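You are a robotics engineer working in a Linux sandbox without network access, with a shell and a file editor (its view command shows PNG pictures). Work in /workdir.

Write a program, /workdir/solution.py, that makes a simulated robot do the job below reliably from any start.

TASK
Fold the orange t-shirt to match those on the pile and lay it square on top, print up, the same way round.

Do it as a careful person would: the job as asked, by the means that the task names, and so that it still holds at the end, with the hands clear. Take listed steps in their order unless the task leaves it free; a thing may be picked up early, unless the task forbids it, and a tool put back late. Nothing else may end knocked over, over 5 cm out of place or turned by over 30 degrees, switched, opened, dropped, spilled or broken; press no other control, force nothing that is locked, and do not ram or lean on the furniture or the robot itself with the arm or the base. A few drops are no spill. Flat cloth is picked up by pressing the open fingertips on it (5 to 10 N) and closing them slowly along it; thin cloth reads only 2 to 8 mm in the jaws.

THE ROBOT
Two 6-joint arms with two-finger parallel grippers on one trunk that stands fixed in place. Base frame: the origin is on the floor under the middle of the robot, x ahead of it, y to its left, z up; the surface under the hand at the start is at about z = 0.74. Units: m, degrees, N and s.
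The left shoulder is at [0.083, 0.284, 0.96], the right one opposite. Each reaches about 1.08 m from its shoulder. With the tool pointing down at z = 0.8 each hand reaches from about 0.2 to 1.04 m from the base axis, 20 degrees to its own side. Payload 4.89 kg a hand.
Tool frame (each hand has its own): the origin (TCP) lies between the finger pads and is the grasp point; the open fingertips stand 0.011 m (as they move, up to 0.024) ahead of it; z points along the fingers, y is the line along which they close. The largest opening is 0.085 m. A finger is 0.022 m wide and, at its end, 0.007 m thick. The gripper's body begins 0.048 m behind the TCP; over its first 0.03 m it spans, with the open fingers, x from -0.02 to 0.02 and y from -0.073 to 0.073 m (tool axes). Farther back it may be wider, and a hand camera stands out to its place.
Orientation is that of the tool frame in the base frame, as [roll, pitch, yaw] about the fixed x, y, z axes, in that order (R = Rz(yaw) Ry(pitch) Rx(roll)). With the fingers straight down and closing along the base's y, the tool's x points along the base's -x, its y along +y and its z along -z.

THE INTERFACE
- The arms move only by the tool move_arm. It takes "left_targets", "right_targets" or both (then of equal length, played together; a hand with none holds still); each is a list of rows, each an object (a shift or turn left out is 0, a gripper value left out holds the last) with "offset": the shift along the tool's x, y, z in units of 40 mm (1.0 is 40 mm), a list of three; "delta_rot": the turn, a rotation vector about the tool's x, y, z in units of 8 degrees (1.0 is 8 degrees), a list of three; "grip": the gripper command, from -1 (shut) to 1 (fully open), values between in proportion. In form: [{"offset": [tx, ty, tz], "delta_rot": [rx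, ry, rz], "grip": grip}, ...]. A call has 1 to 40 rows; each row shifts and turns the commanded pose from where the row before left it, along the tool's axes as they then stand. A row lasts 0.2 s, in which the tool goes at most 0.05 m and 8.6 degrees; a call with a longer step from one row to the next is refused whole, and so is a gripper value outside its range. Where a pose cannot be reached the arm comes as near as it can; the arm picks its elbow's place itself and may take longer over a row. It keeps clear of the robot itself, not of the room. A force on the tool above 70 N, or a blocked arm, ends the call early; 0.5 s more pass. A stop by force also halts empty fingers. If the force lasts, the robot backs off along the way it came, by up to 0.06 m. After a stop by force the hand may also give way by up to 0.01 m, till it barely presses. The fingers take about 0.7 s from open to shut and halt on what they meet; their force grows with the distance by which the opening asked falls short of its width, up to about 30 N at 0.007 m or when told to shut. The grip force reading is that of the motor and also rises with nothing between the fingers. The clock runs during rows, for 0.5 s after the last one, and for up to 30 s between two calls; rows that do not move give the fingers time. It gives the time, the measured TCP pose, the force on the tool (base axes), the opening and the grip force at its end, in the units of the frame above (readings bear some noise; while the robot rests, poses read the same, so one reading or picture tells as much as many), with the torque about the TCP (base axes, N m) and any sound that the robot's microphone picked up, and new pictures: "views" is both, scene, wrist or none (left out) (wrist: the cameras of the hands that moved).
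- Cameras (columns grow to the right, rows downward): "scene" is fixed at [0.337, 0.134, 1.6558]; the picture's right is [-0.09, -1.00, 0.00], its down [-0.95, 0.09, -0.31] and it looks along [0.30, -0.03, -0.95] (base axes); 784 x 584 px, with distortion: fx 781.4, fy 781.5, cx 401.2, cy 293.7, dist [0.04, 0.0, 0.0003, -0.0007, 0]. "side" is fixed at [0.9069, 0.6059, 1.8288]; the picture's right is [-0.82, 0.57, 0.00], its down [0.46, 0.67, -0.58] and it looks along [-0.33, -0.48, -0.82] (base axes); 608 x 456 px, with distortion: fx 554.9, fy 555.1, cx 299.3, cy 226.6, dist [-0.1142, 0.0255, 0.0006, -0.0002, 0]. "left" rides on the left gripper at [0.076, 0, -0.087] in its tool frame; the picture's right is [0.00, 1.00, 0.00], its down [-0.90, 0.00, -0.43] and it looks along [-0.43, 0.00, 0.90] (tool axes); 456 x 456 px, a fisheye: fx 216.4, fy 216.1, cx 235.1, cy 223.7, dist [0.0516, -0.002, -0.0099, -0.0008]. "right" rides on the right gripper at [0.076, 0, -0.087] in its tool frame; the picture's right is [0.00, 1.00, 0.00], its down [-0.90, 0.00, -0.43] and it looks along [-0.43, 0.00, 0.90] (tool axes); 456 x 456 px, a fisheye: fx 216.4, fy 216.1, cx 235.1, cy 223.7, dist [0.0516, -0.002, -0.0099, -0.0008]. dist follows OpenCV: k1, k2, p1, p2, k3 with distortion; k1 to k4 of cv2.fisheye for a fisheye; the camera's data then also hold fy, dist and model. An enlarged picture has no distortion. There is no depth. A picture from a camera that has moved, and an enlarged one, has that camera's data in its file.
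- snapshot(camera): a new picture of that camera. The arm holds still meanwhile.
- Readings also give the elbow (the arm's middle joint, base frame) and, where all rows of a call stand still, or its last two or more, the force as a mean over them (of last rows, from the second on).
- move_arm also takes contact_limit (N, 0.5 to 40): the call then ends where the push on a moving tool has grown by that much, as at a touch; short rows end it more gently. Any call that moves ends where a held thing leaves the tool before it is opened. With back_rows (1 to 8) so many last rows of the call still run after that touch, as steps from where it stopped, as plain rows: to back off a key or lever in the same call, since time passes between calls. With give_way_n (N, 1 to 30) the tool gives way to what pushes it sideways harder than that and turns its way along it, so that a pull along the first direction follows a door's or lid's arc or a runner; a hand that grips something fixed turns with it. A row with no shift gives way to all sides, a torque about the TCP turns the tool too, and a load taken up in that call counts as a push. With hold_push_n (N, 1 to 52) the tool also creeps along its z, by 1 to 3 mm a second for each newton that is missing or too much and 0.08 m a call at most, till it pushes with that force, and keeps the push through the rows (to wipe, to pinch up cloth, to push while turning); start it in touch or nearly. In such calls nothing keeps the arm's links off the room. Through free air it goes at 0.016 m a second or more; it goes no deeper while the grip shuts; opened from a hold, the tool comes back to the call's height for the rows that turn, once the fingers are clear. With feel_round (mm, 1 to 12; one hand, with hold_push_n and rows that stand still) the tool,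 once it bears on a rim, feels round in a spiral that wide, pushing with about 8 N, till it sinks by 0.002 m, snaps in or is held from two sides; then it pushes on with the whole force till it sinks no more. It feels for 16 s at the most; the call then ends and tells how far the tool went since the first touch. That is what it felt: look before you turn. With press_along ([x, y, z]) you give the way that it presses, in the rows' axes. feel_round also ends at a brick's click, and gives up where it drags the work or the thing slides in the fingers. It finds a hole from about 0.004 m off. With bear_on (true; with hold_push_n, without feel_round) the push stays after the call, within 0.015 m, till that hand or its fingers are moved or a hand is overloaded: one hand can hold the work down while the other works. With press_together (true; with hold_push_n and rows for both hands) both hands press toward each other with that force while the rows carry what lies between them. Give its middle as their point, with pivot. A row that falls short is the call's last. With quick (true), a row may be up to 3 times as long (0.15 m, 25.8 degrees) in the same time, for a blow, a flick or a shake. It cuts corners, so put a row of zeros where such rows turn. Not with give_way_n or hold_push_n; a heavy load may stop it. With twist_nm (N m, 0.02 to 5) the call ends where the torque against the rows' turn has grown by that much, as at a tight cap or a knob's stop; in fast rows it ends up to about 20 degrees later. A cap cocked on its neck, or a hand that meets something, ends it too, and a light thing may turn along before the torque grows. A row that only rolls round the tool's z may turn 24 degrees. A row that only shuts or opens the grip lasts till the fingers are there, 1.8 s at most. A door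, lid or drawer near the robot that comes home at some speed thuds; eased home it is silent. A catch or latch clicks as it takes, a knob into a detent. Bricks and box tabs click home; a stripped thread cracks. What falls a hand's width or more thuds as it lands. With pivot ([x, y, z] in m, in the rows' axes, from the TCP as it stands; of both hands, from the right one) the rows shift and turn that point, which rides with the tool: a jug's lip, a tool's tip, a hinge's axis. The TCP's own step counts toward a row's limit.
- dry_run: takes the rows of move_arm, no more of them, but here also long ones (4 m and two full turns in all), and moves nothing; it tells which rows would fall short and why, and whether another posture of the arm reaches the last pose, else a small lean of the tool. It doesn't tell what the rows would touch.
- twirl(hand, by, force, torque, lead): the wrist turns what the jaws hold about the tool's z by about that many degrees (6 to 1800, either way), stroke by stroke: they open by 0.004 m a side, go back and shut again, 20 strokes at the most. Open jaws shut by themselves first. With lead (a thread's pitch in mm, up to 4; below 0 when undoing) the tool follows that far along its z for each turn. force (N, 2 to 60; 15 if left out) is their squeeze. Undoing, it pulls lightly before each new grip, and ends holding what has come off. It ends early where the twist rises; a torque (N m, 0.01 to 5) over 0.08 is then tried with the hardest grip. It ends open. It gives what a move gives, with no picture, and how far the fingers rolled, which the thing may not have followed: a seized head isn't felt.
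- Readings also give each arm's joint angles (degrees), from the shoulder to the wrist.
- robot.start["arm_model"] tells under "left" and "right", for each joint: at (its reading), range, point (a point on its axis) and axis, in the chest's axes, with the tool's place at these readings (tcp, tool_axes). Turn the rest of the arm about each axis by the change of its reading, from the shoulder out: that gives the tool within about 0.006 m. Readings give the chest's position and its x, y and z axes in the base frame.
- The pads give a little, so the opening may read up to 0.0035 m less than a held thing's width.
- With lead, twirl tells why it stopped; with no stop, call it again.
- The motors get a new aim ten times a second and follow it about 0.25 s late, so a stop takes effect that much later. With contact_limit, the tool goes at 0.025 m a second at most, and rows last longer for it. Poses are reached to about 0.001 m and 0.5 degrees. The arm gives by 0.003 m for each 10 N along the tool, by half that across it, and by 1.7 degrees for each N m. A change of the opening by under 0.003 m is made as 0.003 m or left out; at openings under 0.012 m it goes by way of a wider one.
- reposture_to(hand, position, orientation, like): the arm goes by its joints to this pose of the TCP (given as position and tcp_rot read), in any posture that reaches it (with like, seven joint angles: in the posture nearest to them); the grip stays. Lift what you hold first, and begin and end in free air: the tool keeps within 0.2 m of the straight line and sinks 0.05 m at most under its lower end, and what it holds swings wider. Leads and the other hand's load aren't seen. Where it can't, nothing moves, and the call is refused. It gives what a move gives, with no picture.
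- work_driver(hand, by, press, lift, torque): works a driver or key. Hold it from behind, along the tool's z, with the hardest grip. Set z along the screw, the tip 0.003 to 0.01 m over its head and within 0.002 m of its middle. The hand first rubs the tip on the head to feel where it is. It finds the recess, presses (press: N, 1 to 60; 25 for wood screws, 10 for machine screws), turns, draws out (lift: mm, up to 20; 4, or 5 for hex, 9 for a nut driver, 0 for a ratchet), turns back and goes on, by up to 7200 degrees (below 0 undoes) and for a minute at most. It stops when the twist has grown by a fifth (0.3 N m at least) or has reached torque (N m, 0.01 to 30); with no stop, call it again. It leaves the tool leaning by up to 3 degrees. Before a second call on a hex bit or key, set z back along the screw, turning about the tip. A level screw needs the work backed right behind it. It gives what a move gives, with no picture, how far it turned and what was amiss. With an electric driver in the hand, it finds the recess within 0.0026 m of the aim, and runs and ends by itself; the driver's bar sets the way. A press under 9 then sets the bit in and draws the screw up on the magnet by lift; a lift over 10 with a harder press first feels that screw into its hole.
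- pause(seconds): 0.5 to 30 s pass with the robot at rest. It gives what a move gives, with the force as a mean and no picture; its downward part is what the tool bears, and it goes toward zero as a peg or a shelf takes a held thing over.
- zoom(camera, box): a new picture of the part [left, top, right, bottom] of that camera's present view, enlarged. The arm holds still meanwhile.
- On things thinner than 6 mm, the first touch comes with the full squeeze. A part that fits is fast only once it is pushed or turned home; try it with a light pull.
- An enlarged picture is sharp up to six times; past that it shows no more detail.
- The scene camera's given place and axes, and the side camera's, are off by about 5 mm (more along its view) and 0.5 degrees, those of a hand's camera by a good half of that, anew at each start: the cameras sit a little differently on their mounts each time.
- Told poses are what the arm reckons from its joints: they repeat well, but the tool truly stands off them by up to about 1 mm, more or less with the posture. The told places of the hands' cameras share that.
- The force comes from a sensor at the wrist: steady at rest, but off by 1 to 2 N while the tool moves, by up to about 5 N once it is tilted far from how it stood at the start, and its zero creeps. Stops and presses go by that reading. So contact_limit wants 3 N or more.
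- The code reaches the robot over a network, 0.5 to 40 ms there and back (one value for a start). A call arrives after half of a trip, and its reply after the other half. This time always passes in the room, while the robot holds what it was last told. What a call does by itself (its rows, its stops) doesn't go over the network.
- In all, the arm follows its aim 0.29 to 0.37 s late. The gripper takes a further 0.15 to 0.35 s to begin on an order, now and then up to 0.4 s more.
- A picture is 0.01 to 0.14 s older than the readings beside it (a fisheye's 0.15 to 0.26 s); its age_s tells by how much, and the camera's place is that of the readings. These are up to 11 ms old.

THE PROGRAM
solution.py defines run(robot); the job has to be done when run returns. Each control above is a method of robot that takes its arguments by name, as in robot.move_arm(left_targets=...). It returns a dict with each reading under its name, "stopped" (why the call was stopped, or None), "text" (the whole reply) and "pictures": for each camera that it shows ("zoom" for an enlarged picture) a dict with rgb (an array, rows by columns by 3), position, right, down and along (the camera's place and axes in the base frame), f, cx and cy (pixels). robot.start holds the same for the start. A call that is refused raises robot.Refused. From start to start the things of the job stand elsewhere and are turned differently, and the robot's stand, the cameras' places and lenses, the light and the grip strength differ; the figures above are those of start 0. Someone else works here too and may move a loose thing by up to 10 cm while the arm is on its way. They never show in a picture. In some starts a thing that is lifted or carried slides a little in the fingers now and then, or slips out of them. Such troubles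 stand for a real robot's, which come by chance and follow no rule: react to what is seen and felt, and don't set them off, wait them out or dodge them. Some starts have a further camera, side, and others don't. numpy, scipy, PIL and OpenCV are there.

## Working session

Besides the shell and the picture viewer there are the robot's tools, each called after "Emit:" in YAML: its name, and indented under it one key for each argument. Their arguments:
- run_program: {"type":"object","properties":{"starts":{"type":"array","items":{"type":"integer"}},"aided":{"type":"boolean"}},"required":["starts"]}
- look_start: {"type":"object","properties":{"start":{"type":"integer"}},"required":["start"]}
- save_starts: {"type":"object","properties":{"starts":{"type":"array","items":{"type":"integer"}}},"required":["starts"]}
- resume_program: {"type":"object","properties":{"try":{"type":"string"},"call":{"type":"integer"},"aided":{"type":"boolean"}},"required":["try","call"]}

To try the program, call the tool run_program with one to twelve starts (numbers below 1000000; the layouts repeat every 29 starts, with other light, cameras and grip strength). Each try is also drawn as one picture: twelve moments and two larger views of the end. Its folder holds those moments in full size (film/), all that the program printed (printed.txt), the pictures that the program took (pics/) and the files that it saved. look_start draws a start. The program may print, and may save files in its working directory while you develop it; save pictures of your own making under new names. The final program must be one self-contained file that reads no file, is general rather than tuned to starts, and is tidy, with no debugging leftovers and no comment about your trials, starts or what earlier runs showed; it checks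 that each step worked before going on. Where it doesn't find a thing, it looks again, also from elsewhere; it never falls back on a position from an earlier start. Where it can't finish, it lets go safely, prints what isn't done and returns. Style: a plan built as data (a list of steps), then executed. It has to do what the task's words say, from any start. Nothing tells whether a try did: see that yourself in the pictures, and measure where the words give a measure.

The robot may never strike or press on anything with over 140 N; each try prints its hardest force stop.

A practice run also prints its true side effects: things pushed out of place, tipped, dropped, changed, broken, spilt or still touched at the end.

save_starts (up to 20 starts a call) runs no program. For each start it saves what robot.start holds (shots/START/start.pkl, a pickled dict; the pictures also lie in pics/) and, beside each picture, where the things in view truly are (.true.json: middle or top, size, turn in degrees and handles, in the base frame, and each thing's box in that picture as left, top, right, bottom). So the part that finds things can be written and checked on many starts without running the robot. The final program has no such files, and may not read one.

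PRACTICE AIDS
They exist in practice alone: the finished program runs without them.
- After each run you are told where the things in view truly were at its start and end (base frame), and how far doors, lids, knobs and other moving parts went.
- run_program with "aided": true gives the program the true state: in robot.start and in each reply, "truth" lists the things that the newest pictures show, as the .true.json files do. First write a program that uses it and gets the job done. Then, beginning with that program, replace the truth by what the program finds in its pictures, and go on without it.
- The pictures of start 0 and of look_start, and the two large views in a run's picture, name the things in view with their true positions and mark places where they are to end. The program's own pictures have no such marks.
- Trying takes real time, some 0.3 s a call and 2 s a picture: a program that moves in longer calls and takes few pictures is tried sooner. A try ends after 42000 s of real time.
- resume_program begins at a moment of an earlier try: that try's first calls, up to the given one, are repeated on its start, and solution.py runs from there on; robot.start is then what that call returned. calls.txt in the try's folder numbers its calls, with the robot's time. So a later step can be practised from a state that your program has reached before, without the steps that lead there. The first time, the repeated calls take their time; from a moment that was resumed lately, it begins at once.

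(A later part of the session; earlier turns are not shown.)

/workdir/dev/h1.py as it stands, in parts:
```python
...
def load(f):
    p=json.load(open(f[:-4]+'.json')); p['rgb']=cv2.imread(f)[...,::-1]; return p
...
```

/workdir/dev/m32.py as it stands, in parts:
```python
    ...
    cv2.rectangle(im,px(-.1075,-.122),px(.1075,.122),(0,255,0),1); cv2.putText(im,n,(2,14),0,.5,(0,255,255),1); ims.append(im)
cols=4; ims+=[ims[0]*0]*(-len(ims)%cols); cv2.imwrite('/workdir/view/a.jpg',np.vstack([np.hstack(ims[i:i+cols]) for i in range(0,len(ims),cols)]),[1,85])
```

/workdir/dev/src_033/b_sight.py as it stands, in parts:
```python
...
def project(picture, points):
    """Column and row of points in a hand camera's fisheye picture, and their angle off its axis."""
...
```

View /workdir/view/fin033.jpg

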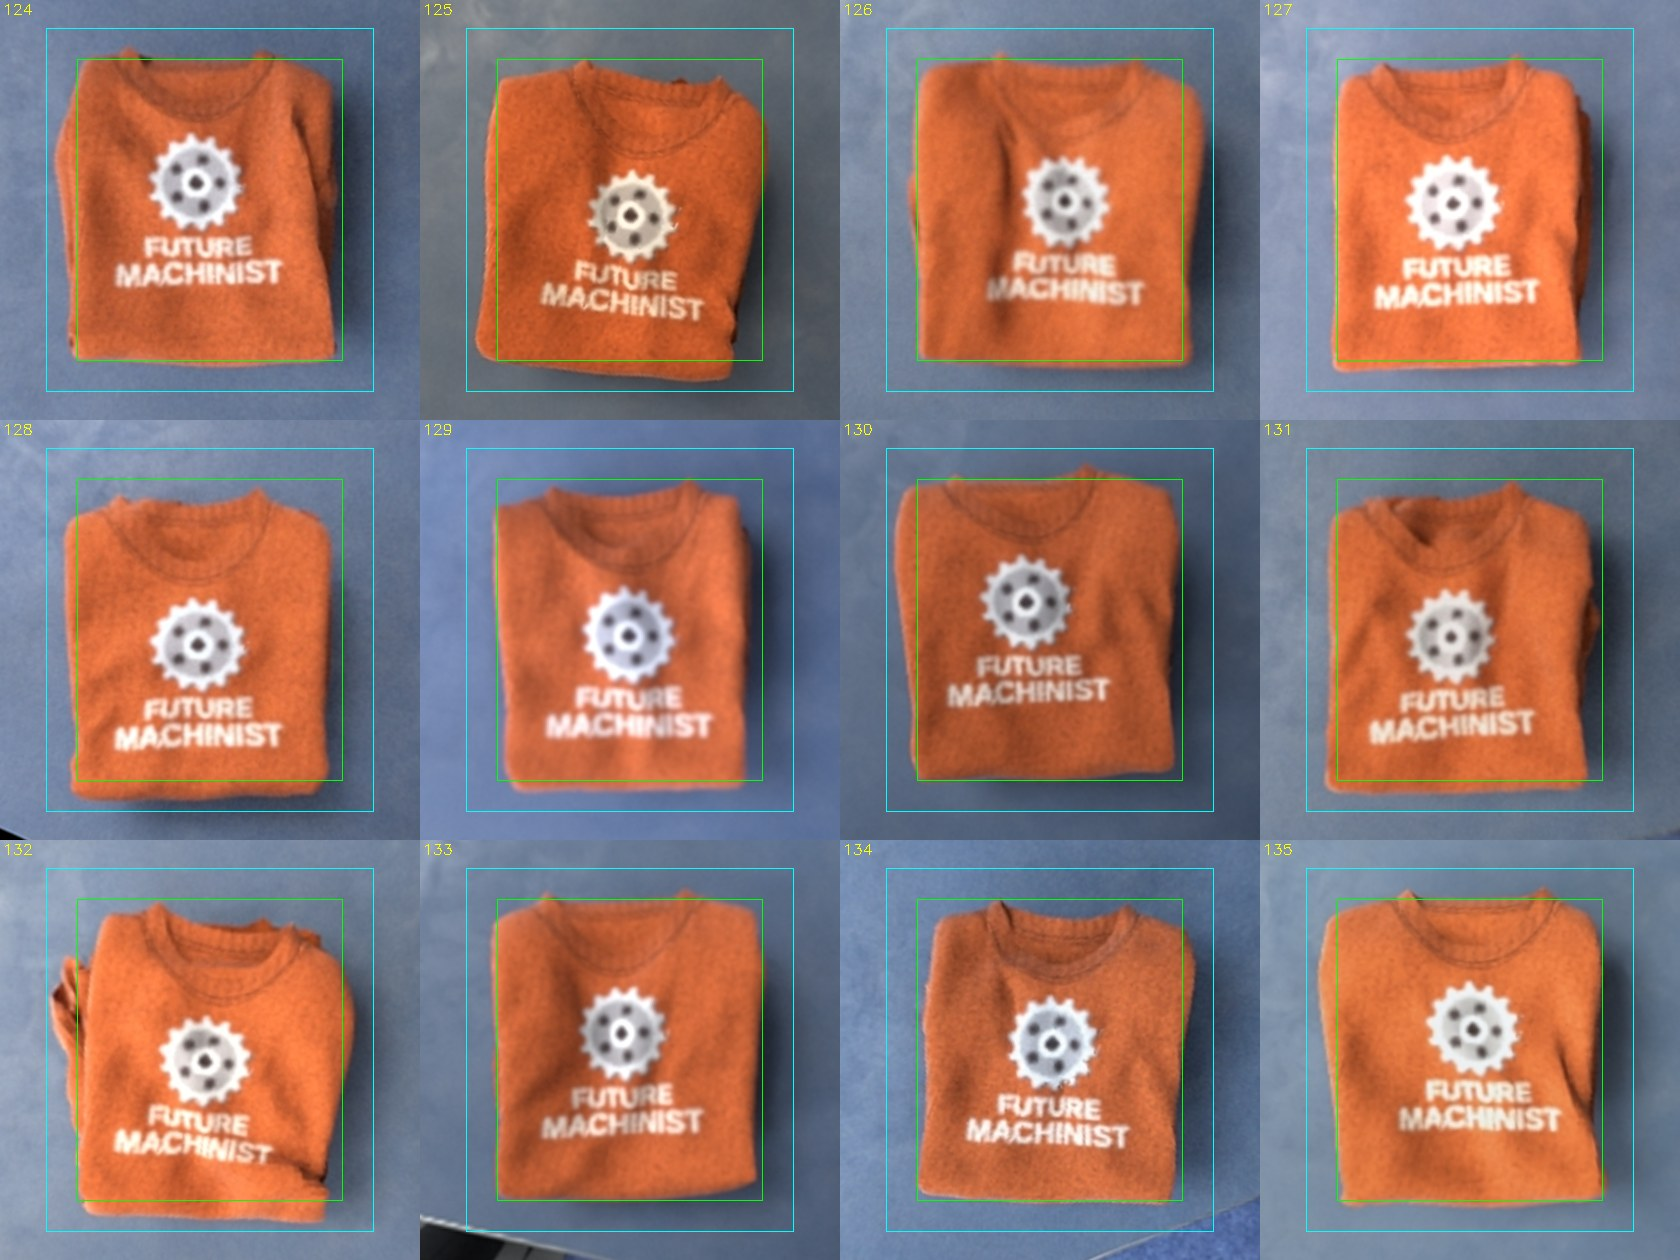

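View /workdir/view/obl033.jpg

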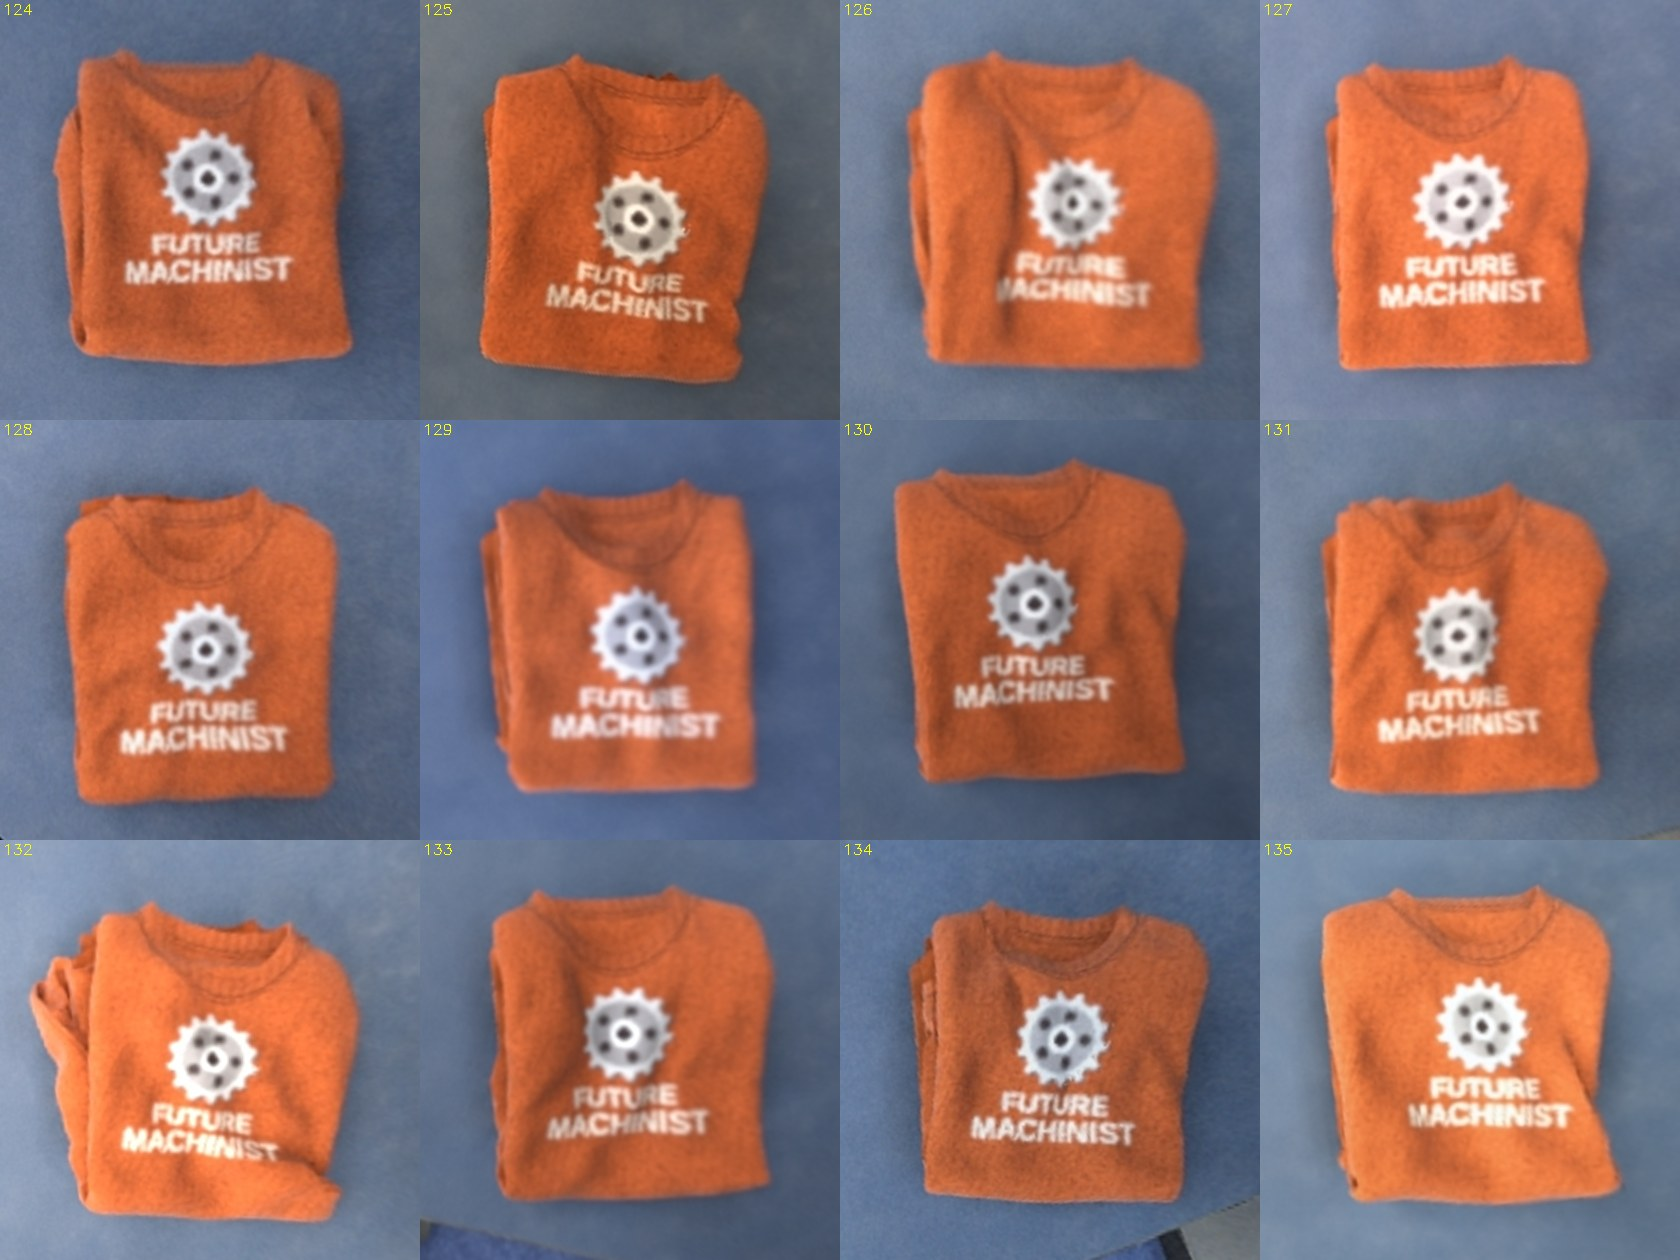

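View /workdir/runs/033_start132/film.png

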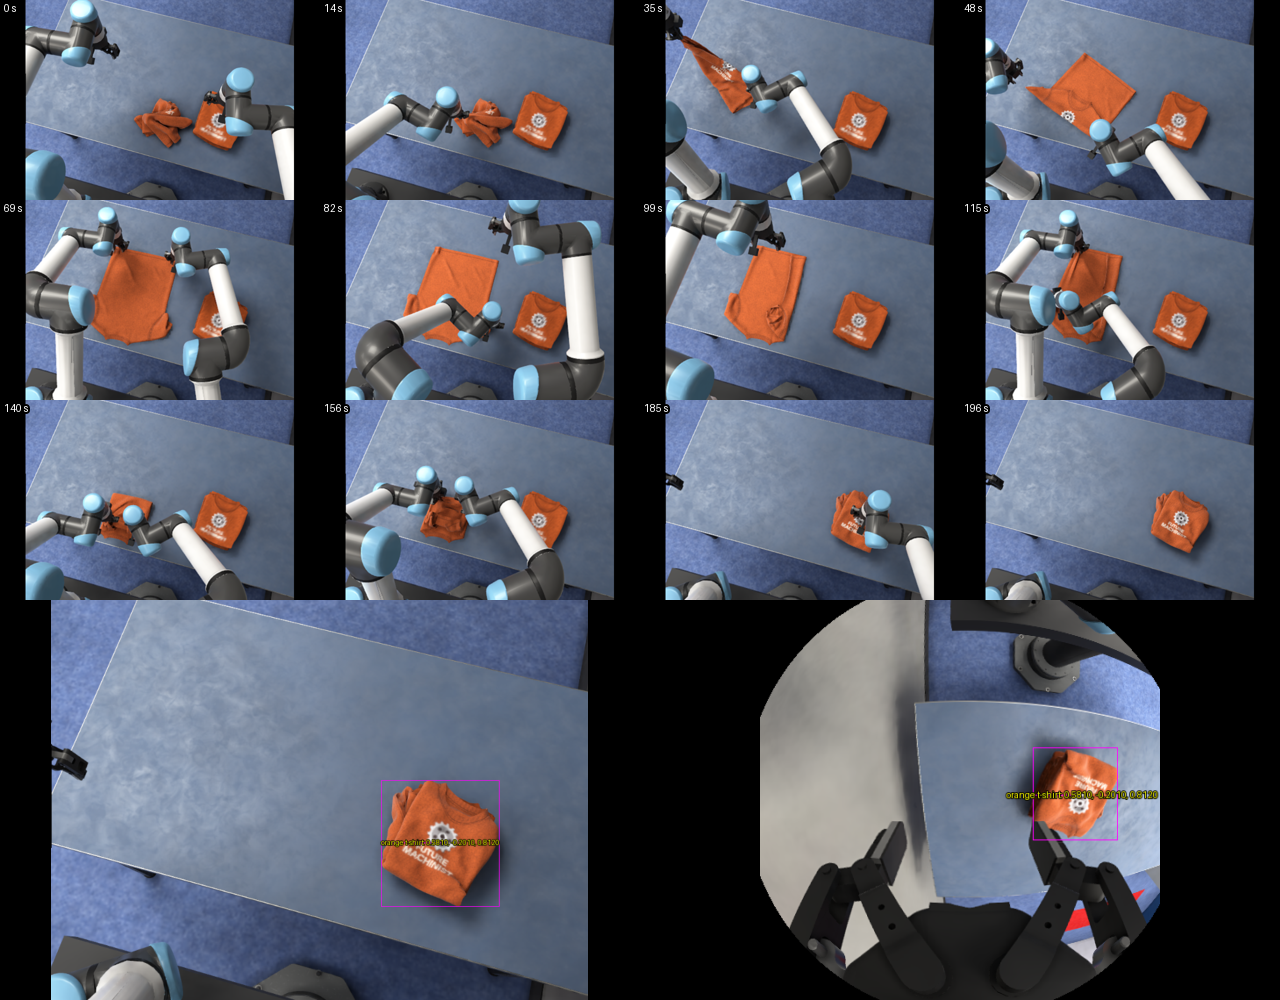

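```bash
cd /workdir; cat runs/033_start132/printed.txt; cut -c1-220 runs/033_start132/calls.txt | tail -50; ls runs/033_start132/pics
```

```text
The shirt reaches at most 2.0 cm over the pile's edges, its print lies 0.3 cm off the middle, and nothing sticks out by more than 0.9 cm.
The shirt is folded and lies on the pile.
56 108.4 s move_arm
57 110.5 s move_arm
58 112.1 s move_arm
59 114.7 s move_arm
60 116.3 s move_arm
61 118.6 s move_arm
62 121.5 s move_arm
63 124.0 s move_arm
64 126.8 s move_arm
65 126.8 s snapshot
66 127.8 s move_arm
67 127.8 s snapshot
68 131.2 s move_arm
69 134.2 s move_arm
70 136.0 s move_arm
71 140.5 s move_arm
72 142.1 s move_arm
73 143.1 s move_arm
74 144.9 s move_arm
75 144.9 s snapshot
76 146.2 s move_arm
77 146.2 s snapshot
78 148.4 s move_arm
79 148.4 s snapshot
80 151.6 s move_arm
81 154.6 s move_arm
82 156.4 s move_arm
83 159.7 s move_arm
84 163.3 s move_arm
85 165.2 s move_arm
86 166.6 s move_arm
87 168.4 s move_arm
88 170.1 s move_arm
89 173.5 s move_arm
90 176.1 s move_arm
91 177.0 s move_arm
92 177.8 s move_arm
93 180.4 s move_arm
94 181.2 s move_arm
95 182.0 s move_arm
96 184.6 s move_arm
97 185.4 s move_arm
98 186.3 s move_arm
99 188.9 s move_arm
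100 189.8 s move_arm
101 192.1 s move_arm
102 192.1 s snapshot
103 193.4 s move_arm
104 193.5 s snapshot
105 196.4 s move_arm
000_left.json
000_left.png
000_right.json
000_right.png
000_scene.json
000_scene.png
000_side.json
000_side.png
002_left.json
002_left.png
003_right.json
003_right.png
005_right.json
005_right.png
008_right.json
008_right.png
010_left.json
010_left.png
021_right.json
021_right.png
034_left.json
034_left.png
047_left.json
047_left.png
050_left.json
050_left.png
067_left.json
067_left.png
083_left.json
083_left.png
085_left.json
085_left.png
095_right.json
095_right.png
097_right.json
097_right.png
100_left.json
100_left.png
127_right.json
127_right.png
129_right.json
129_right.png
```

```bash
cd /workdir; python3 - <<'E'
import cv2,numpy as np,sys
sys.path.insert(0,'dev')
from h1 import *
d='runs/033_start132/pics/'
ims=[]
for f in ['047_left','050_left','067_left','083_left','085_left','100_left']:
    p=load(d+f+'.png'); S=520;H=.3
    g=(np.arange(S)+.5)/S*2*H-H; X,Y=np.meshgrid(-g,-g,indexing='ij')
    xy=np.dstack([X+.66,Y+.13]); col,row,_=project(p,np.dstack([xy,np.full((S,S),.748)]))
    im=cv2.remap(np.ascontiguousarray(p['rgb'][...,::-1]),col.astype('f4'),row.astype('f4'),cv2.INTER_CUBIC); cv2.putText(im,f,(2,14),0,.5,(0,255,255),1); ims.append(im)
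cv2.imwrite('view/a.jpg',np.vstack([np.hstack(ims[:3]),np.hstack(ims[3:])]),[1,88])
E
sed -n 320,356p src/c_job.py; cat src/b_sight.py | sed -n 150,285p
```

```text
def edge_point(job, side, v, inset):
    """The point a little inside the shirt's edge, on the side of that hand."""
    edge = max(SIDE[side] * np.array(job.seen.sides(job.shirt, v)))
    return job.shirt.at(SIDE[side] * (edge - inset), v)


def cuff_bite(job, side):
    """A pinch just below the point of a sleeve that lies farthest out."""
    shirt, cloth = job.shirt, job.seen
    u, v = shirt.coords(cloth.points)
    point, _ = cloth.tip(np.where(np.abs(v - CUFF[1]) < 0.045, SIDE[side] * u, -1))
    yaw = closing_yaw(shirt.across)
    return Bite(edge_point(job, side, shirt.coords(point)[1] + 0.012, 0.013), (yaw, yaw + SIDE[side] * 30))


def take_side(job, side, hem):
    """Pinch one side by its cuff and by its hem's corner. Gives the grips.

    The hand from the other side takes whichever is nearer. If that is the cuff, it goes first
    and then leans away, to let the other arm pass.
    """
    arms, shirt, other = job.arms, job.shirt, OTHER[side]
    corner = Bite(edge_point(job, side, hem - 0.025, 0.013), (closing_yaw(shirt.across),))
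    if shirt.along[0] < 0:
        return pinch(arms, {side: cuff_bite(job, side), other: corner})
    waiting = holding(side, shirt.at(SIDE[side] * 0.2, 0.4), TABLE_Z + 0.42, pointing_down(corner.yaws[0]))
    arms.move({side: waiting, other: parked(other), "pace": 2})
    away = unit(SIDE[side] * shirt.across + 0.25 * shirt.along)
    grip = leaned(pinch(arms, {other: cuff_bite(job, side)})[other], 33, away)
    arms.move({other: holding(other, arms.tip(other)[:2], TABLE_Z + 0.012, grip)})
    return {other: grip, **pinch(arms, {side: corner})}


def fold_side(job, side, land):
    """Lay one side over towards the middle, along the line where the pile's shirts have their side."""
    cloth = job.see_folds()
            fits.append(frame)
    body = min(fits, key=lambda frame: cloth.misfit(frame, edge), default=None)
    if body is None or body.along[0] * wanted.along[0] < 0:
        return None
    u, v = body.coords(cloth.points)
    return {hand: cloth.tip((v + SIDE[hand] * u) * (v > HEM[1] - 0.06)) for hand in HANDS}


def print_pattern(angle, cell):
    """How pale the chest is round the print's gear, with the text towards `angle`."""
    count = int(0.1 / cell)
    xy = cell * (np.indices((2 * count + 1,) * 2).transpose(1, 2, 0) - count)
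    u, v = Frame(np.zeros(2), angle).coords(xy)
    text = (np.abs(v - 0.052) < 0.008) & (np.abs(u) < 0.042) | (np.abs(v - 0.074) < 0.008) & (np.abs(u) < 0.061)
    pale = ndimage.gaussian_filter((np.hypot(u, v) < 0.034) + 0.6 * text, 0.003 / cell)
    chest = (np.abs(u) < 0.08) & (np.hypot(u, v) < 0.095)
    pale = (pale - pale[chest].mean()) * chest
    return (pale / np.sum(pale ** 2)).astype(np.float32)


def find_print(plane, angles):
    """The frame at the gear of the print that matches best, and how well it does (about 1)."""
    pale = np.where(plane.seen, np.clip(1 - plane.redness / 0.4, 0, 1), 1).astype(np.float32)
    ringed = ndimage.uniform_filter(plane.orange.astype(np.float32), int(0.15 / plane.cell)) > 0.5
    border = int(0.1 / plane.cell)
    ringed &= np.pad(np.ones(np.subtract(pale.shape, 2 * border), bool), border)
    best = Frame(plane.corner, 0.0), 0.0
    for angle in angles:
        match = cv2.filter2D(pale, -1, print_pattern(angle, plane.cell)) * ringed
        if match.max() > best[1]:
            best = Frame(plane.xy[np.unravel_index(match.argmax(), match.shape)], angle), match.max()
    return best


def rise_of(spots, pictures, z):
    """How far above height z a thing lies that two pictures show at these spots of that plane, and where."""
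    cameras = [np.asarray(picture["position"]) for picture in pictures]
    slopes = [(spot - camera[:2]) / (camera[2] - z) for spot, camera in zip(spots, cameras)]
    apart = slopes[0] - slopes[1]
    rise = (spots[0] - spots[1]) @ apart / (apart @ apart)
    return rise, spots[0] - rise * slopes[0]


@dataclass(frozen=True)
class Pile:
    """The pile: the frame at its middle, its size and the height of its top."""

    frame: Frame
    width: float
    length: float
    top: float

    def corners(self, margin=0.0):
        return self.frame.at(np.array([1, 1, -1, -1]) * (self.width / 2 + margin),
                             np.array([1, -1, -1, 1]) * (self.length / 2 + margin))

    def distance(self, xy):
        u, v = self.frame.coords(xy)
        return np.hypot(np.maximum(np.abs(u) - self.width / 2, 0), np.maximum(np.abs(v) - self.length / 2, 0))

    def moved(self, shift):
        return replace(self, frame=Frame(self.frame.origin + shift, self.frame.angle))


def spot_print(pictures, z):
    """The frame at the gear of the clearest print, anywhere in the pictures."""
    found = [find_print(Map(picture, (0.65, 0), 0.75, z, 0.005), range(0, 360, 10)) for picture in pictures]
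    gear, match = max(found, key=lambda pair: pair[1])
    if match < 0.5:
        raise Setback("the pile isn't to be seen")
    return gear


def place_print(pictures, near, z):
    """The frame at the gear and its height, from two pictures of one camera. `near` and z are guesses."""
    found = [find_print(Map(picture, near.origin, 0.27, z), near.angle + np.arange(-30, 31, 3))
             for picture in pictures]
    if min(match for _, match in found) < 0.5:
        raise Setback("the pile's print isn't to be seen")
    gears = [find_print(Map(picture, gear.origin, 0.115, z, 0.001), gear.angle + np.arange(-3, 3.1))[0]
             for picture, (gear, _) in zip(pictures, found)]
    rise, spot = rise_of([gear.origin for gear in gears], pictures, z)
    if not TABLE_Z < z + rise < TABLE_Z + 0.2:
        raise Setback("the two pictures of the pile don't agree")
    return Frame(spot, np.mean([gear.angle for gear in gears])), z + rise


def measure_pile(picture, gear, top):
    """The pile as a picture from above shows it. Its middle line is taken between the print's and the outline's."""
    plane = Map(picture, gear.origin, 0.2, top - 0.015)
    u, v = gear.coords(plane.xy)
    cloth = Patch(plane, (np.abs(u) < 0.14) & (np.abs(v) < 0.16))
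    right, left = np.median([cloth.sides(gear, v) for v in np.linspace(-0.08, 0.04, 7)], axis=0)
    collars, folds = np.transpose([cloth.ends(gear, u) for u in np.linspace(-0.06, 0.06, 7)])
    collar, fold = collars.min(), np.median(folds)
    middle = gear.at((left + right) / 4, (collar + fold) / 2)
    return Pile(Frame(middle, gear.angle), left - right, fold - collar, top)


def bulge(edge):
    """How far an edge, given as evenly spaced distances, stands out beyond its own straight course."""
    places = np.arange(len(edge))
    first, second = np.triu_indices(len(edge), 1)
    level = edge - places * np.median((edge[second] - edge[first]) / (second - first))
    return level.max() - np.median(level)


def measure_stack(picture, pile):
    """How far the shirt on the pile reaches over its edges, and how far anything sticks out of it."""
    cloth = Patch(Map(picture, pile.frame.origin, 0.3, pile.top + 0.017))
    right, left = np.transpose([cloth.sides(pile.frame, v) for v in np.linspace(-0.11, 0.11, 23)])
    fold = np.array([cloth.ends(pile.frame, u)[1] for u in np.linspace(-0.08, 0.08, 17)])
    farthest = np.abs(pile.frame.coords(cloth.points)).max(axis=1)
    return max(farthest - (pile.width / 2, pile.length / 2)), max(bulge(left), bulge(-right), bulge(fold))


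def find_table(pictures, on_it):
    """The table's least and greatest (x, y): the first long straight edges round a point on it."""
    cell = 0.004
    planes = [Map(picture, on_it, 1.2, TABLE_Z, cell) for picture in pictures]
    middle = len(planes[0].seen) // 2
    bounds = np.array([on_it - 1.2, on_it + 1.2])
    for axis, width in ((0, 0.45), (1, 0.15)):
        band = slice(middle - int(width / cell), middle + int(width / cell))
        contrast = 0
        for plane in planes:
            bare = plane.seen & ~ndimage.binary_dilation(plane.orange, iterations=12)
            image = np.moveaxis(np.where(bare[..., None], np.log(plane.rgb + 10), np.nan), axis, 0)[:, band]
            step = np.ma.masked_invalid(np.roll(image, 1, axis=0) - np.roll(image, -1, axis=0))
            typical = np.abs(np.ma.median(step, axis=1).filled(0)) * (step.count(axis=1) > 30)
            contrast = np.maximum(contrast, typical.max(axis=1))
        for end, way in enumerate((-1, 1)):
            edges = np.flatnonzero(contrast[middle::way] > 0.1)
            if len(edges):
                bounds[end, axis] = on_it[axis] + way * (edges[0] + 1) * cell
    return bounds
```

View /workdir/view/a.jpg

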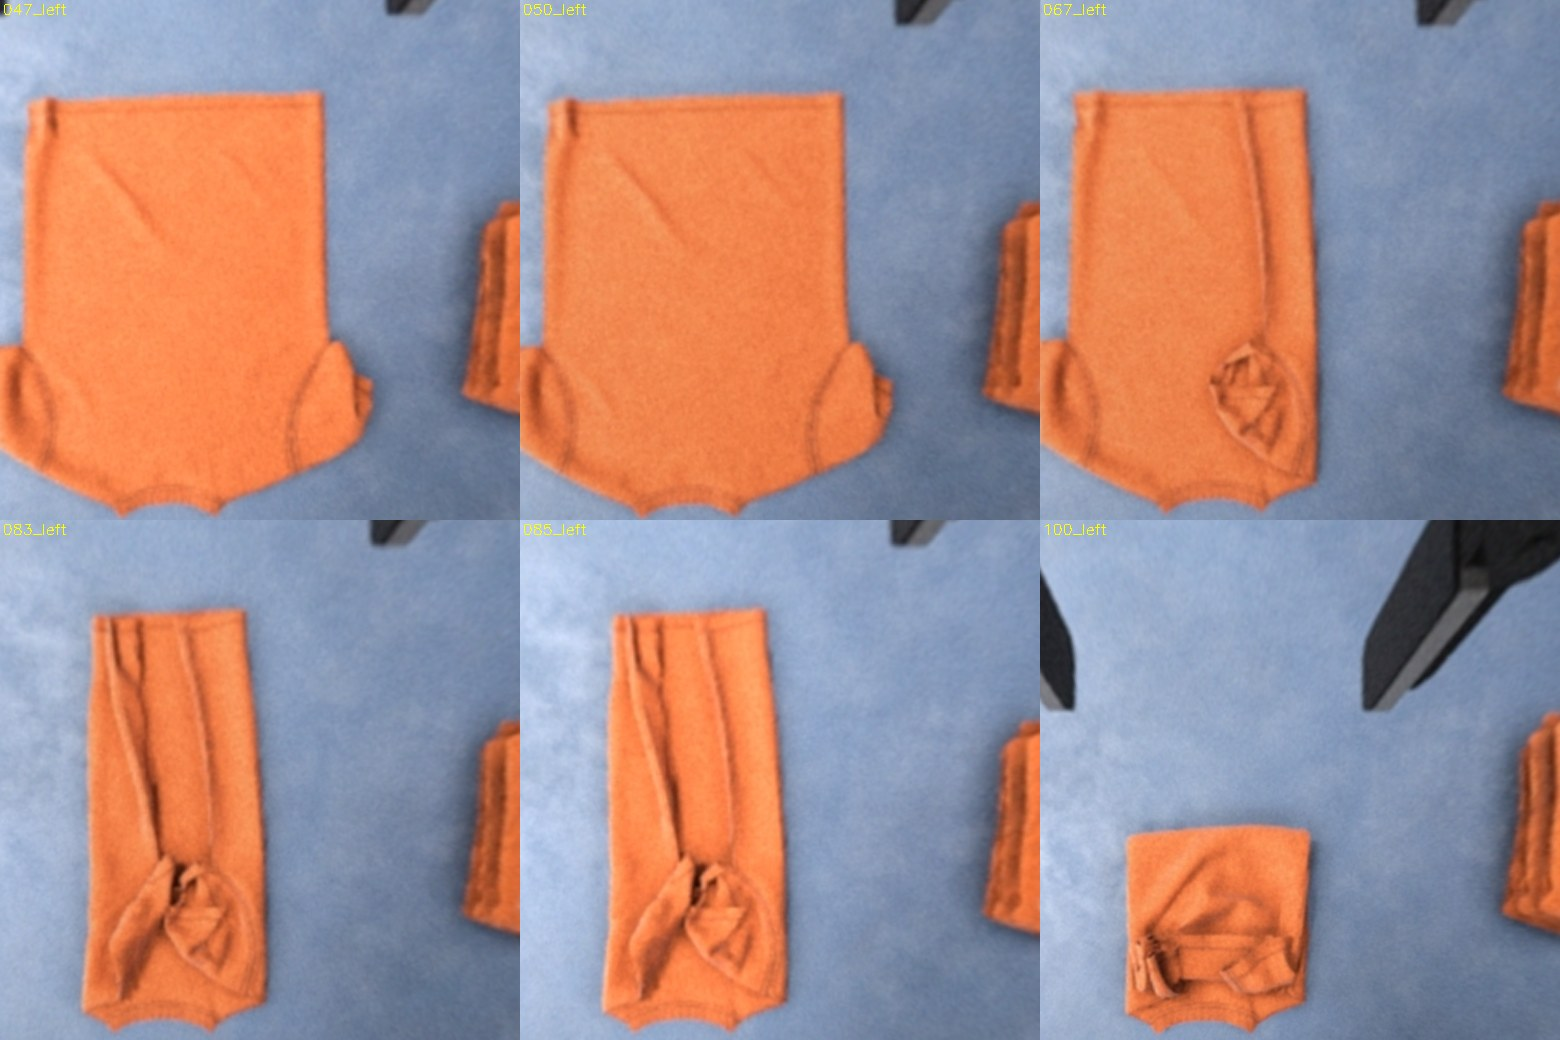

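```bash
cd /workdir; cat dev/h1.py | head -30; sed -n 1,150p src/b_sight.py; python3 dev/m32.py 032
```

```text
import sys,glob,json,re,cv2,numpy as np
g={}; exec(''.join(open(f'/workdir/src/{f}.py').read() for f in ('a_motion','b_sight','c_job')),g); globals().update(g)
def load(f):
    p=json.load(open(f[:-4]+'.json')); p['rgb']=cv2.imread(f)[...,::-1]; return p
def cases(R,steps):
    for d in sorted(glob.glob(f'/workdir/runs/{R}_start*')):
        L=open(d+'/log.txt').read(); m=re.search(r'work (\[.*?\]) (-?\d+) .*table .* pile (\[.*?\]) (-?\d+) (\[.*?\])',L)
        work=Frame(np.array(eval(m[1])),int(m[2])); pile=Pile(Frame(np.array(eval(m[3])),int(m[4])),*eval(m[5]))
        for f in sorted(glob.glob(d+'/m*.png')):
            n=int(f.split('/m')[-1][:3])
            if not any(s in f for s in steps): continue
            P=[x for k in (n+1,n) for x in glob.glob(d+f'/pics/{k:03d}_*.png') if 'left' in x or 'right' in x]
            if not P: continue
            pl=Map(load(P[0]),work.at(0,.23),.45,TABLE_Z+.004)
            try: yield f.split('runs/')[1],work,Patch(pl,~pl.cover(pile.corners(.012),pile.top))
            except Setback: pass
if __name__=='__main__':
  for R in ('010','011'):
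    for name,work,cloth in cases(R,('spread','pull_straight','lay_out')):
        out=[]
        for turn in (0,180):
            fr=Frame(work.at(0,.46*(turn>0)),work.angle+turn)
            sides=outline((HEM[0],HEM[1]-.15),HEM)
            edge=np.hstack([sides,HEM_EDGE]); hem=np.percentile(fr.coords(cloth.points)[1],98)
            body,_=cloth.fit(Frame(fr.at(0,hem-HEM[1]),fr.angle),edge)
            out.append('%.3f'%cloth.misfit(body,edge)+' '+' '.join('%.3f'%cloth.misfit(body,e) for e in (one_side(sides,1),one_side(sides,-1),HEM_EDGE)))
        print(name,'area %.3f print %.4f'%(cloth.area,cloth.print_area),' | '.join(out))


# ---------------------------------------------------------------- the pictures

# Half the outline of the flat shirt, as (u, v) from the middle between the neck's ends.
NECK, CUFF, HEM = (0.053, 0.0), (0.267, 0.122), (0.173, 0.476)
GEAR_V = 0.115          # of the gear in its print
DIAGONAL = np.hypot(CUFF[0] + HEM[0], HEM[1] - CUFF[1])


def outline(*corners, spacing=0.01):
    """Points along a run of the shirt's edge and along its mirror image, as arrays u and v."""
    runs = [np.linspace(a, b, max(2, int(np.hypot(*np.subtract(a, b)) / spacing)), endpoint=False)
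            for a, b in zip(corners, corners[1:])]
    u, v = np.vstack(runs).T
    return np.array([np.r_[u, -u], np.r_[v, v]])


COLLAR_EDGE = outline((0, 0.01), (0.02, 0.01), NECK, (0.11, 0.027))
SHOULDER_EDGE = outline((0.14, 0.041), (0.18, 0.06))
SIDE_EDGE = outline((HEM[0], 0.25), (HEM[0], 0.44))
HEM_EDGE = outline((0.09, HEM[1]), (0, HEM[1]))


def one_side(edge, side):
    return edge[:, side * edge[0] > 0]


def project(picture, points):
    """Column and row of points in a hand camera's fisheye picture, and their angle off its axis."""
    rays = points - np.asarray(picture["position"])
    x, y, z = (rays @ np.asarray(picture[axis]) for axis in ("right", "down", "along"))
    radius = np.hypot(x, y) + 1e-9
    angle = np.arctan2(radius, z)
    scale = angle * np.polyval([*picture["dist"][::-1], 1], angle ** 2) / radius
    return picture["f"] * x * scale + picture["cx"], picture["fy"] * y * scale + picture["cy"], angle


class Map:
    """A hand camera's picture redrawn as a square map of the level plane at height z."""

    def __init__(self, picture, middle, half, z, cell=0.002):
        self.picture, self.z, self.cell = picture, z, cell
        self.corner = np.asarray(middle, float) - half
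        count = int(2 * half / cell)
        self.xy = self.corner + cell * np.indices((count, count)).transpose(1, 2, 0)
        column, row, angle = project(picture, np.dstack([self.xy, np.full((count, count), z)]))
        right, down = (column - picture["cx"]) / picture["f"], (row - picture["cy"]) / picture["f"]
        clear_of_fingers = (down < 0.11) | (down < 0.45) & (np.abs(right) < 0.27)
        self.seen = (angle < 1.02) & (row > 1) & clear_of_fingers
        image = cv2.GaussianBlur(np.asarray(picture["rgb"], np.float32), (0, 0), 0.6)
        self.rgb = cv2.remap(image, column.astype(np.float32), row.astype(np.float32), cv2.INTER_LINEAR)
        red, green, blue = self.rgb.transpose(2, 0, 1)
        self.redness = (red - blue) / (red + green + blue + 20)
        self.orange = self.seen & (self.redness > 0.17) & (green > blue)

    def sample(self, layer, xy):
        cells = np.moveaxis((xy - self.corner) / self.cell, -1, 0)
        values = ndimage.map_coordinates(layer, cells.reshape(2, -1), output=float, order=1, mode="nearest")
        return values.reshape(cells.shape[1:])

    def inside(self, points):
        """The cells within the convex hull of some points."""
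        hull = cv2.convexHull(np.round((points - self.corner) / self.cell)[:, ::-1].astype(np.int32))
        return cv2.fillConvexPoly(np.zeros(self.seen.shape, np.uint8), hull, 1) > 0

    def cover(self, xy, z):
        """The cells that a convex thing hides, from the map's plane up to height z."""
        camera = np.asarray(self.picture["position"])
        top = camera[:2] + (xy - camera[:2]) * (camera[2] - self.z) / (camera[2] - z)
        return self.inside(np.vstack([xy, top]))


class Patch:
    """The biggest patch of cloth in a map, among the allowed cells."""

    def __init__(self, plane, allowed=True):
        self.plane = plane
        orange = ndimage.binary_opening(plane.orange & allowed)
        labels, count = ndimage.label(ndimage.binary_fill_holes(ndimage.binary_closing(orange, iterations=2)))
        sizes = np.bincount(labels.ravel())[1:] * plane.cell ** 2
        if count == 0 or sizes.max() < 0.008:
            raise Setback("the shirt isn't to be seen")
        self.mask = labels == sizes.argmax() + 1
        self.area = sizes.max()
        self.print_area = np.sum(ndimage.binary_erosion(self.mask, iterations=3) & ~orange) * plane.cell ** 2
        self.points = plane.xy[self.mask]
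        self.middle = self.points.mean(axis=0)
        depth = ndimage.distance_transform_edt(self.mask) - ndimage.distance_transform_edt(~self.mask)
        self.depth_map = (depth - 0.5 * np.sign(depth)) * plane.cell

    def depth(self, xy):
        """How far points lie inside the cloth's edge; below zero outside it."""
        return self.plane.sample(self.depth_map, xy)

    def tip(self, distances):
        """The tip where a measure of the cloth's points is greatest, and the way in from it."""
        nearby = np.linalg.norm(self.points - self.points[distances.argmax()], axis=1) < 0.05
        point = self.points[nearby & (distances > distances.max() - 0.003)].mean(axis=0)
        return point, unit(self.points[nearby].mean(axis=0) - point)

    def fit(self, guess, edge, shift=0.06, turn=20):
        """The frame near a guess that lays the shirt's edge on the cloth's."""
        u, v = edge
        for _ in range(4):
            steps = np.linspace(-1, 1, 9)
            pivot = guess.at(0, v.mean())
            shifts = shift * np.dstack(np.meshgrid(steps, steps)).reshape(-1, 2)
            frames = [Frame(pivot - v.mean() * direction_of(angle), angle) for angle in guess.angle + turn * steps]
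            points = np.array([frame.at(u, v) for frame in frames])[:, None] + shifts[None, :, None]
            misfit = np.mean(np.minimum(np.abs(self.depth(points)), max(0.015, shift / 2)) ** 2, axis=2)
            i, j = np.unravel_index(misfit.argmin(), misfit.shape)
            guess, shift, turn = Frame(frames[i].origin + shifts[j], frames[i].angle), shift / 3, turn / 3
        return guess

    def misfit(self, frame, edge):
        """How far the cloth's edge lies from a piece of the shirt's, on average."""
        return np.sqrt(np.mean(self.depth(frame.at(*edge)) ** 2))

    def sides(self, frame, v):
        """The least and the greatest u of the cloth at about v."""
        us, vs = frame.coords(self.points)
        us = us[np.abs(vs - v) < 0.006]
        if not len(us):
            raise Setback("the shirt is shorter than it should be")
        return us.min(), us.max()

    def ends(self, frame, u):
        """The least and the greatest v of the cloth at about u."""
        us, vs = frame.coords(self.points)
        vs = vs[np.abs(us - u) < 0.006]
        if not len(vs):
            raise Setback("the shirt is narrower than it should be")
        return vs.min(), vs.max()


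def hem_corners(cloth, wanted):
    """The hem's corners, each with the way in from it, for the hand on its side.

    None unless the hem lies open, and to the same end of the shirt as in the wanted frame.
    """
    edge = outline((HEM[0], HEM[1] - 0.17), HEM, (0, HEM[1]))
    fits = []
    for angle in range(0, 360, 20):
        frame = Frame(cloth.middle, angle)
        u, v = frame.coords(cloth.points)
        hem = np.percentile(v, 96)
        frame = cloth.fit(Frame(frame.at(u[v > hem - 0.15].mean(), hem - HEM[1]), angle), edge)
        if cloth.misfit(frame, edge) < 0.008 and frame.coords(cloth.points)[1].max() < HEM[1] + 0.03:
            fits.append(frame)
112 dv   0 neck  -2 mid   1   0  -2  -1  -2 w 212 210 204 210 214 | pile w,l 212 238 err u,v,a  -2  58 -1 | gear -10 -18 skew -1 mid  -9 -11  -9  -8  -9 w 215 229 226 213 209
113 dv  -4 neck   1 mid  -1  -1   1   3   5 w 214 210 209 207 205 | pile w,l 214 240 err u,v,a   0   0 -0 | gear   8 -11 skew -0 mid   7   5   7   6   7 w 225 225 218 208 208
114 dv   4 neck  -1 mid   1  -0  -1   1   1 w 217 214 210 207 208 | pile w,l 215 239 err u,v,a  -1   0 -0 | gear -17   0 skew  5 mid -11 -10 -10  -8  -3 w 209 221 214 208 205
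115 dv   1 neck  14 mid   0   1  -1  -1  -2 w 226 224 222 216 220 | pile w,l 213 236 err u,v,a  -3   1  0 | gear  -7 -17 skew -1 mid  -8  -9  -9  -7  -6 w 238 240 234 222 219
116 dv  -4 neck   3 mid   2   1  -1  -5  -4 w 204 204 202 204 208 | pile w,l 212 236 err u,v,a  -1   1  0 | gear  -3  -9 skew -0 mid  -1  -0  -0   2  -0 w 208 224 214 211 207
117 dv  -1 neck  -5 mid  -2  -1   1   1   1 w 206 206 206 204 206 | pile w,l 212 238 err u,v,a  -2  -3  0 | gear   3   8 skew -2 mid  -3  -5  -3   1   8 w 201 215 209 204 200
118 dv -10 neck   3 mid   1   1  -1  -1   1 w 206 208 208 206 210 | pile w,l 212 238 err u,v,a 215   6  7 | gear  14 -11 skew -2 mid  11  10   5   6   8 w 216 224 228 214 206
119 dv  -5 neck   1 mid  -0   0   0   1   1 w 216 214 208 210 216 | pile w,l 212 235 err u,v,a   0   1  0 | gear  -7 -20 skew -0 mid  -3  -4  -3  -3  -3 w 220 226 221 212 216
120 dv  -4 neck  -9 mid  -1  -1   1   3   5 w 219 217 212 213 211 | pile w,l 212 237 err u,v,a   2   3  0 | gear -10  -6 skew  4 mid  -4  -1  -0   1   2 w 222 227 223 212 210
121 dv   1 neck  21 mid  -1  -0  -1   0   1 w 220 216 214 210 214 | pile w,l 214 239 err u,v,a   0  -3  0 | gear  -6   2 skew  0 mid  -5  -6  -5  -3  -1 w 211 216 214 209 202
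122 dv   6 neck   9 mid   3   1  -0  -4  -7 w 218 215 211 211 210 | pile w,l 210 236 err u,v,a  -5  -5  0 | gear   1 -23 skew -4 mid  -5  -9 -12  -7 -11 w 220 223 226 213 208
123 dv  -7 neck   0 mid   0   1  -1   0   0 w 217 215 212 215 217 | pile w,l 213 240 err u,v,a   3 124 -0 | gear  -7 -15 skew  2 mid  -5  -4  -4  -2  -0 w 215 217 215 206 205
```

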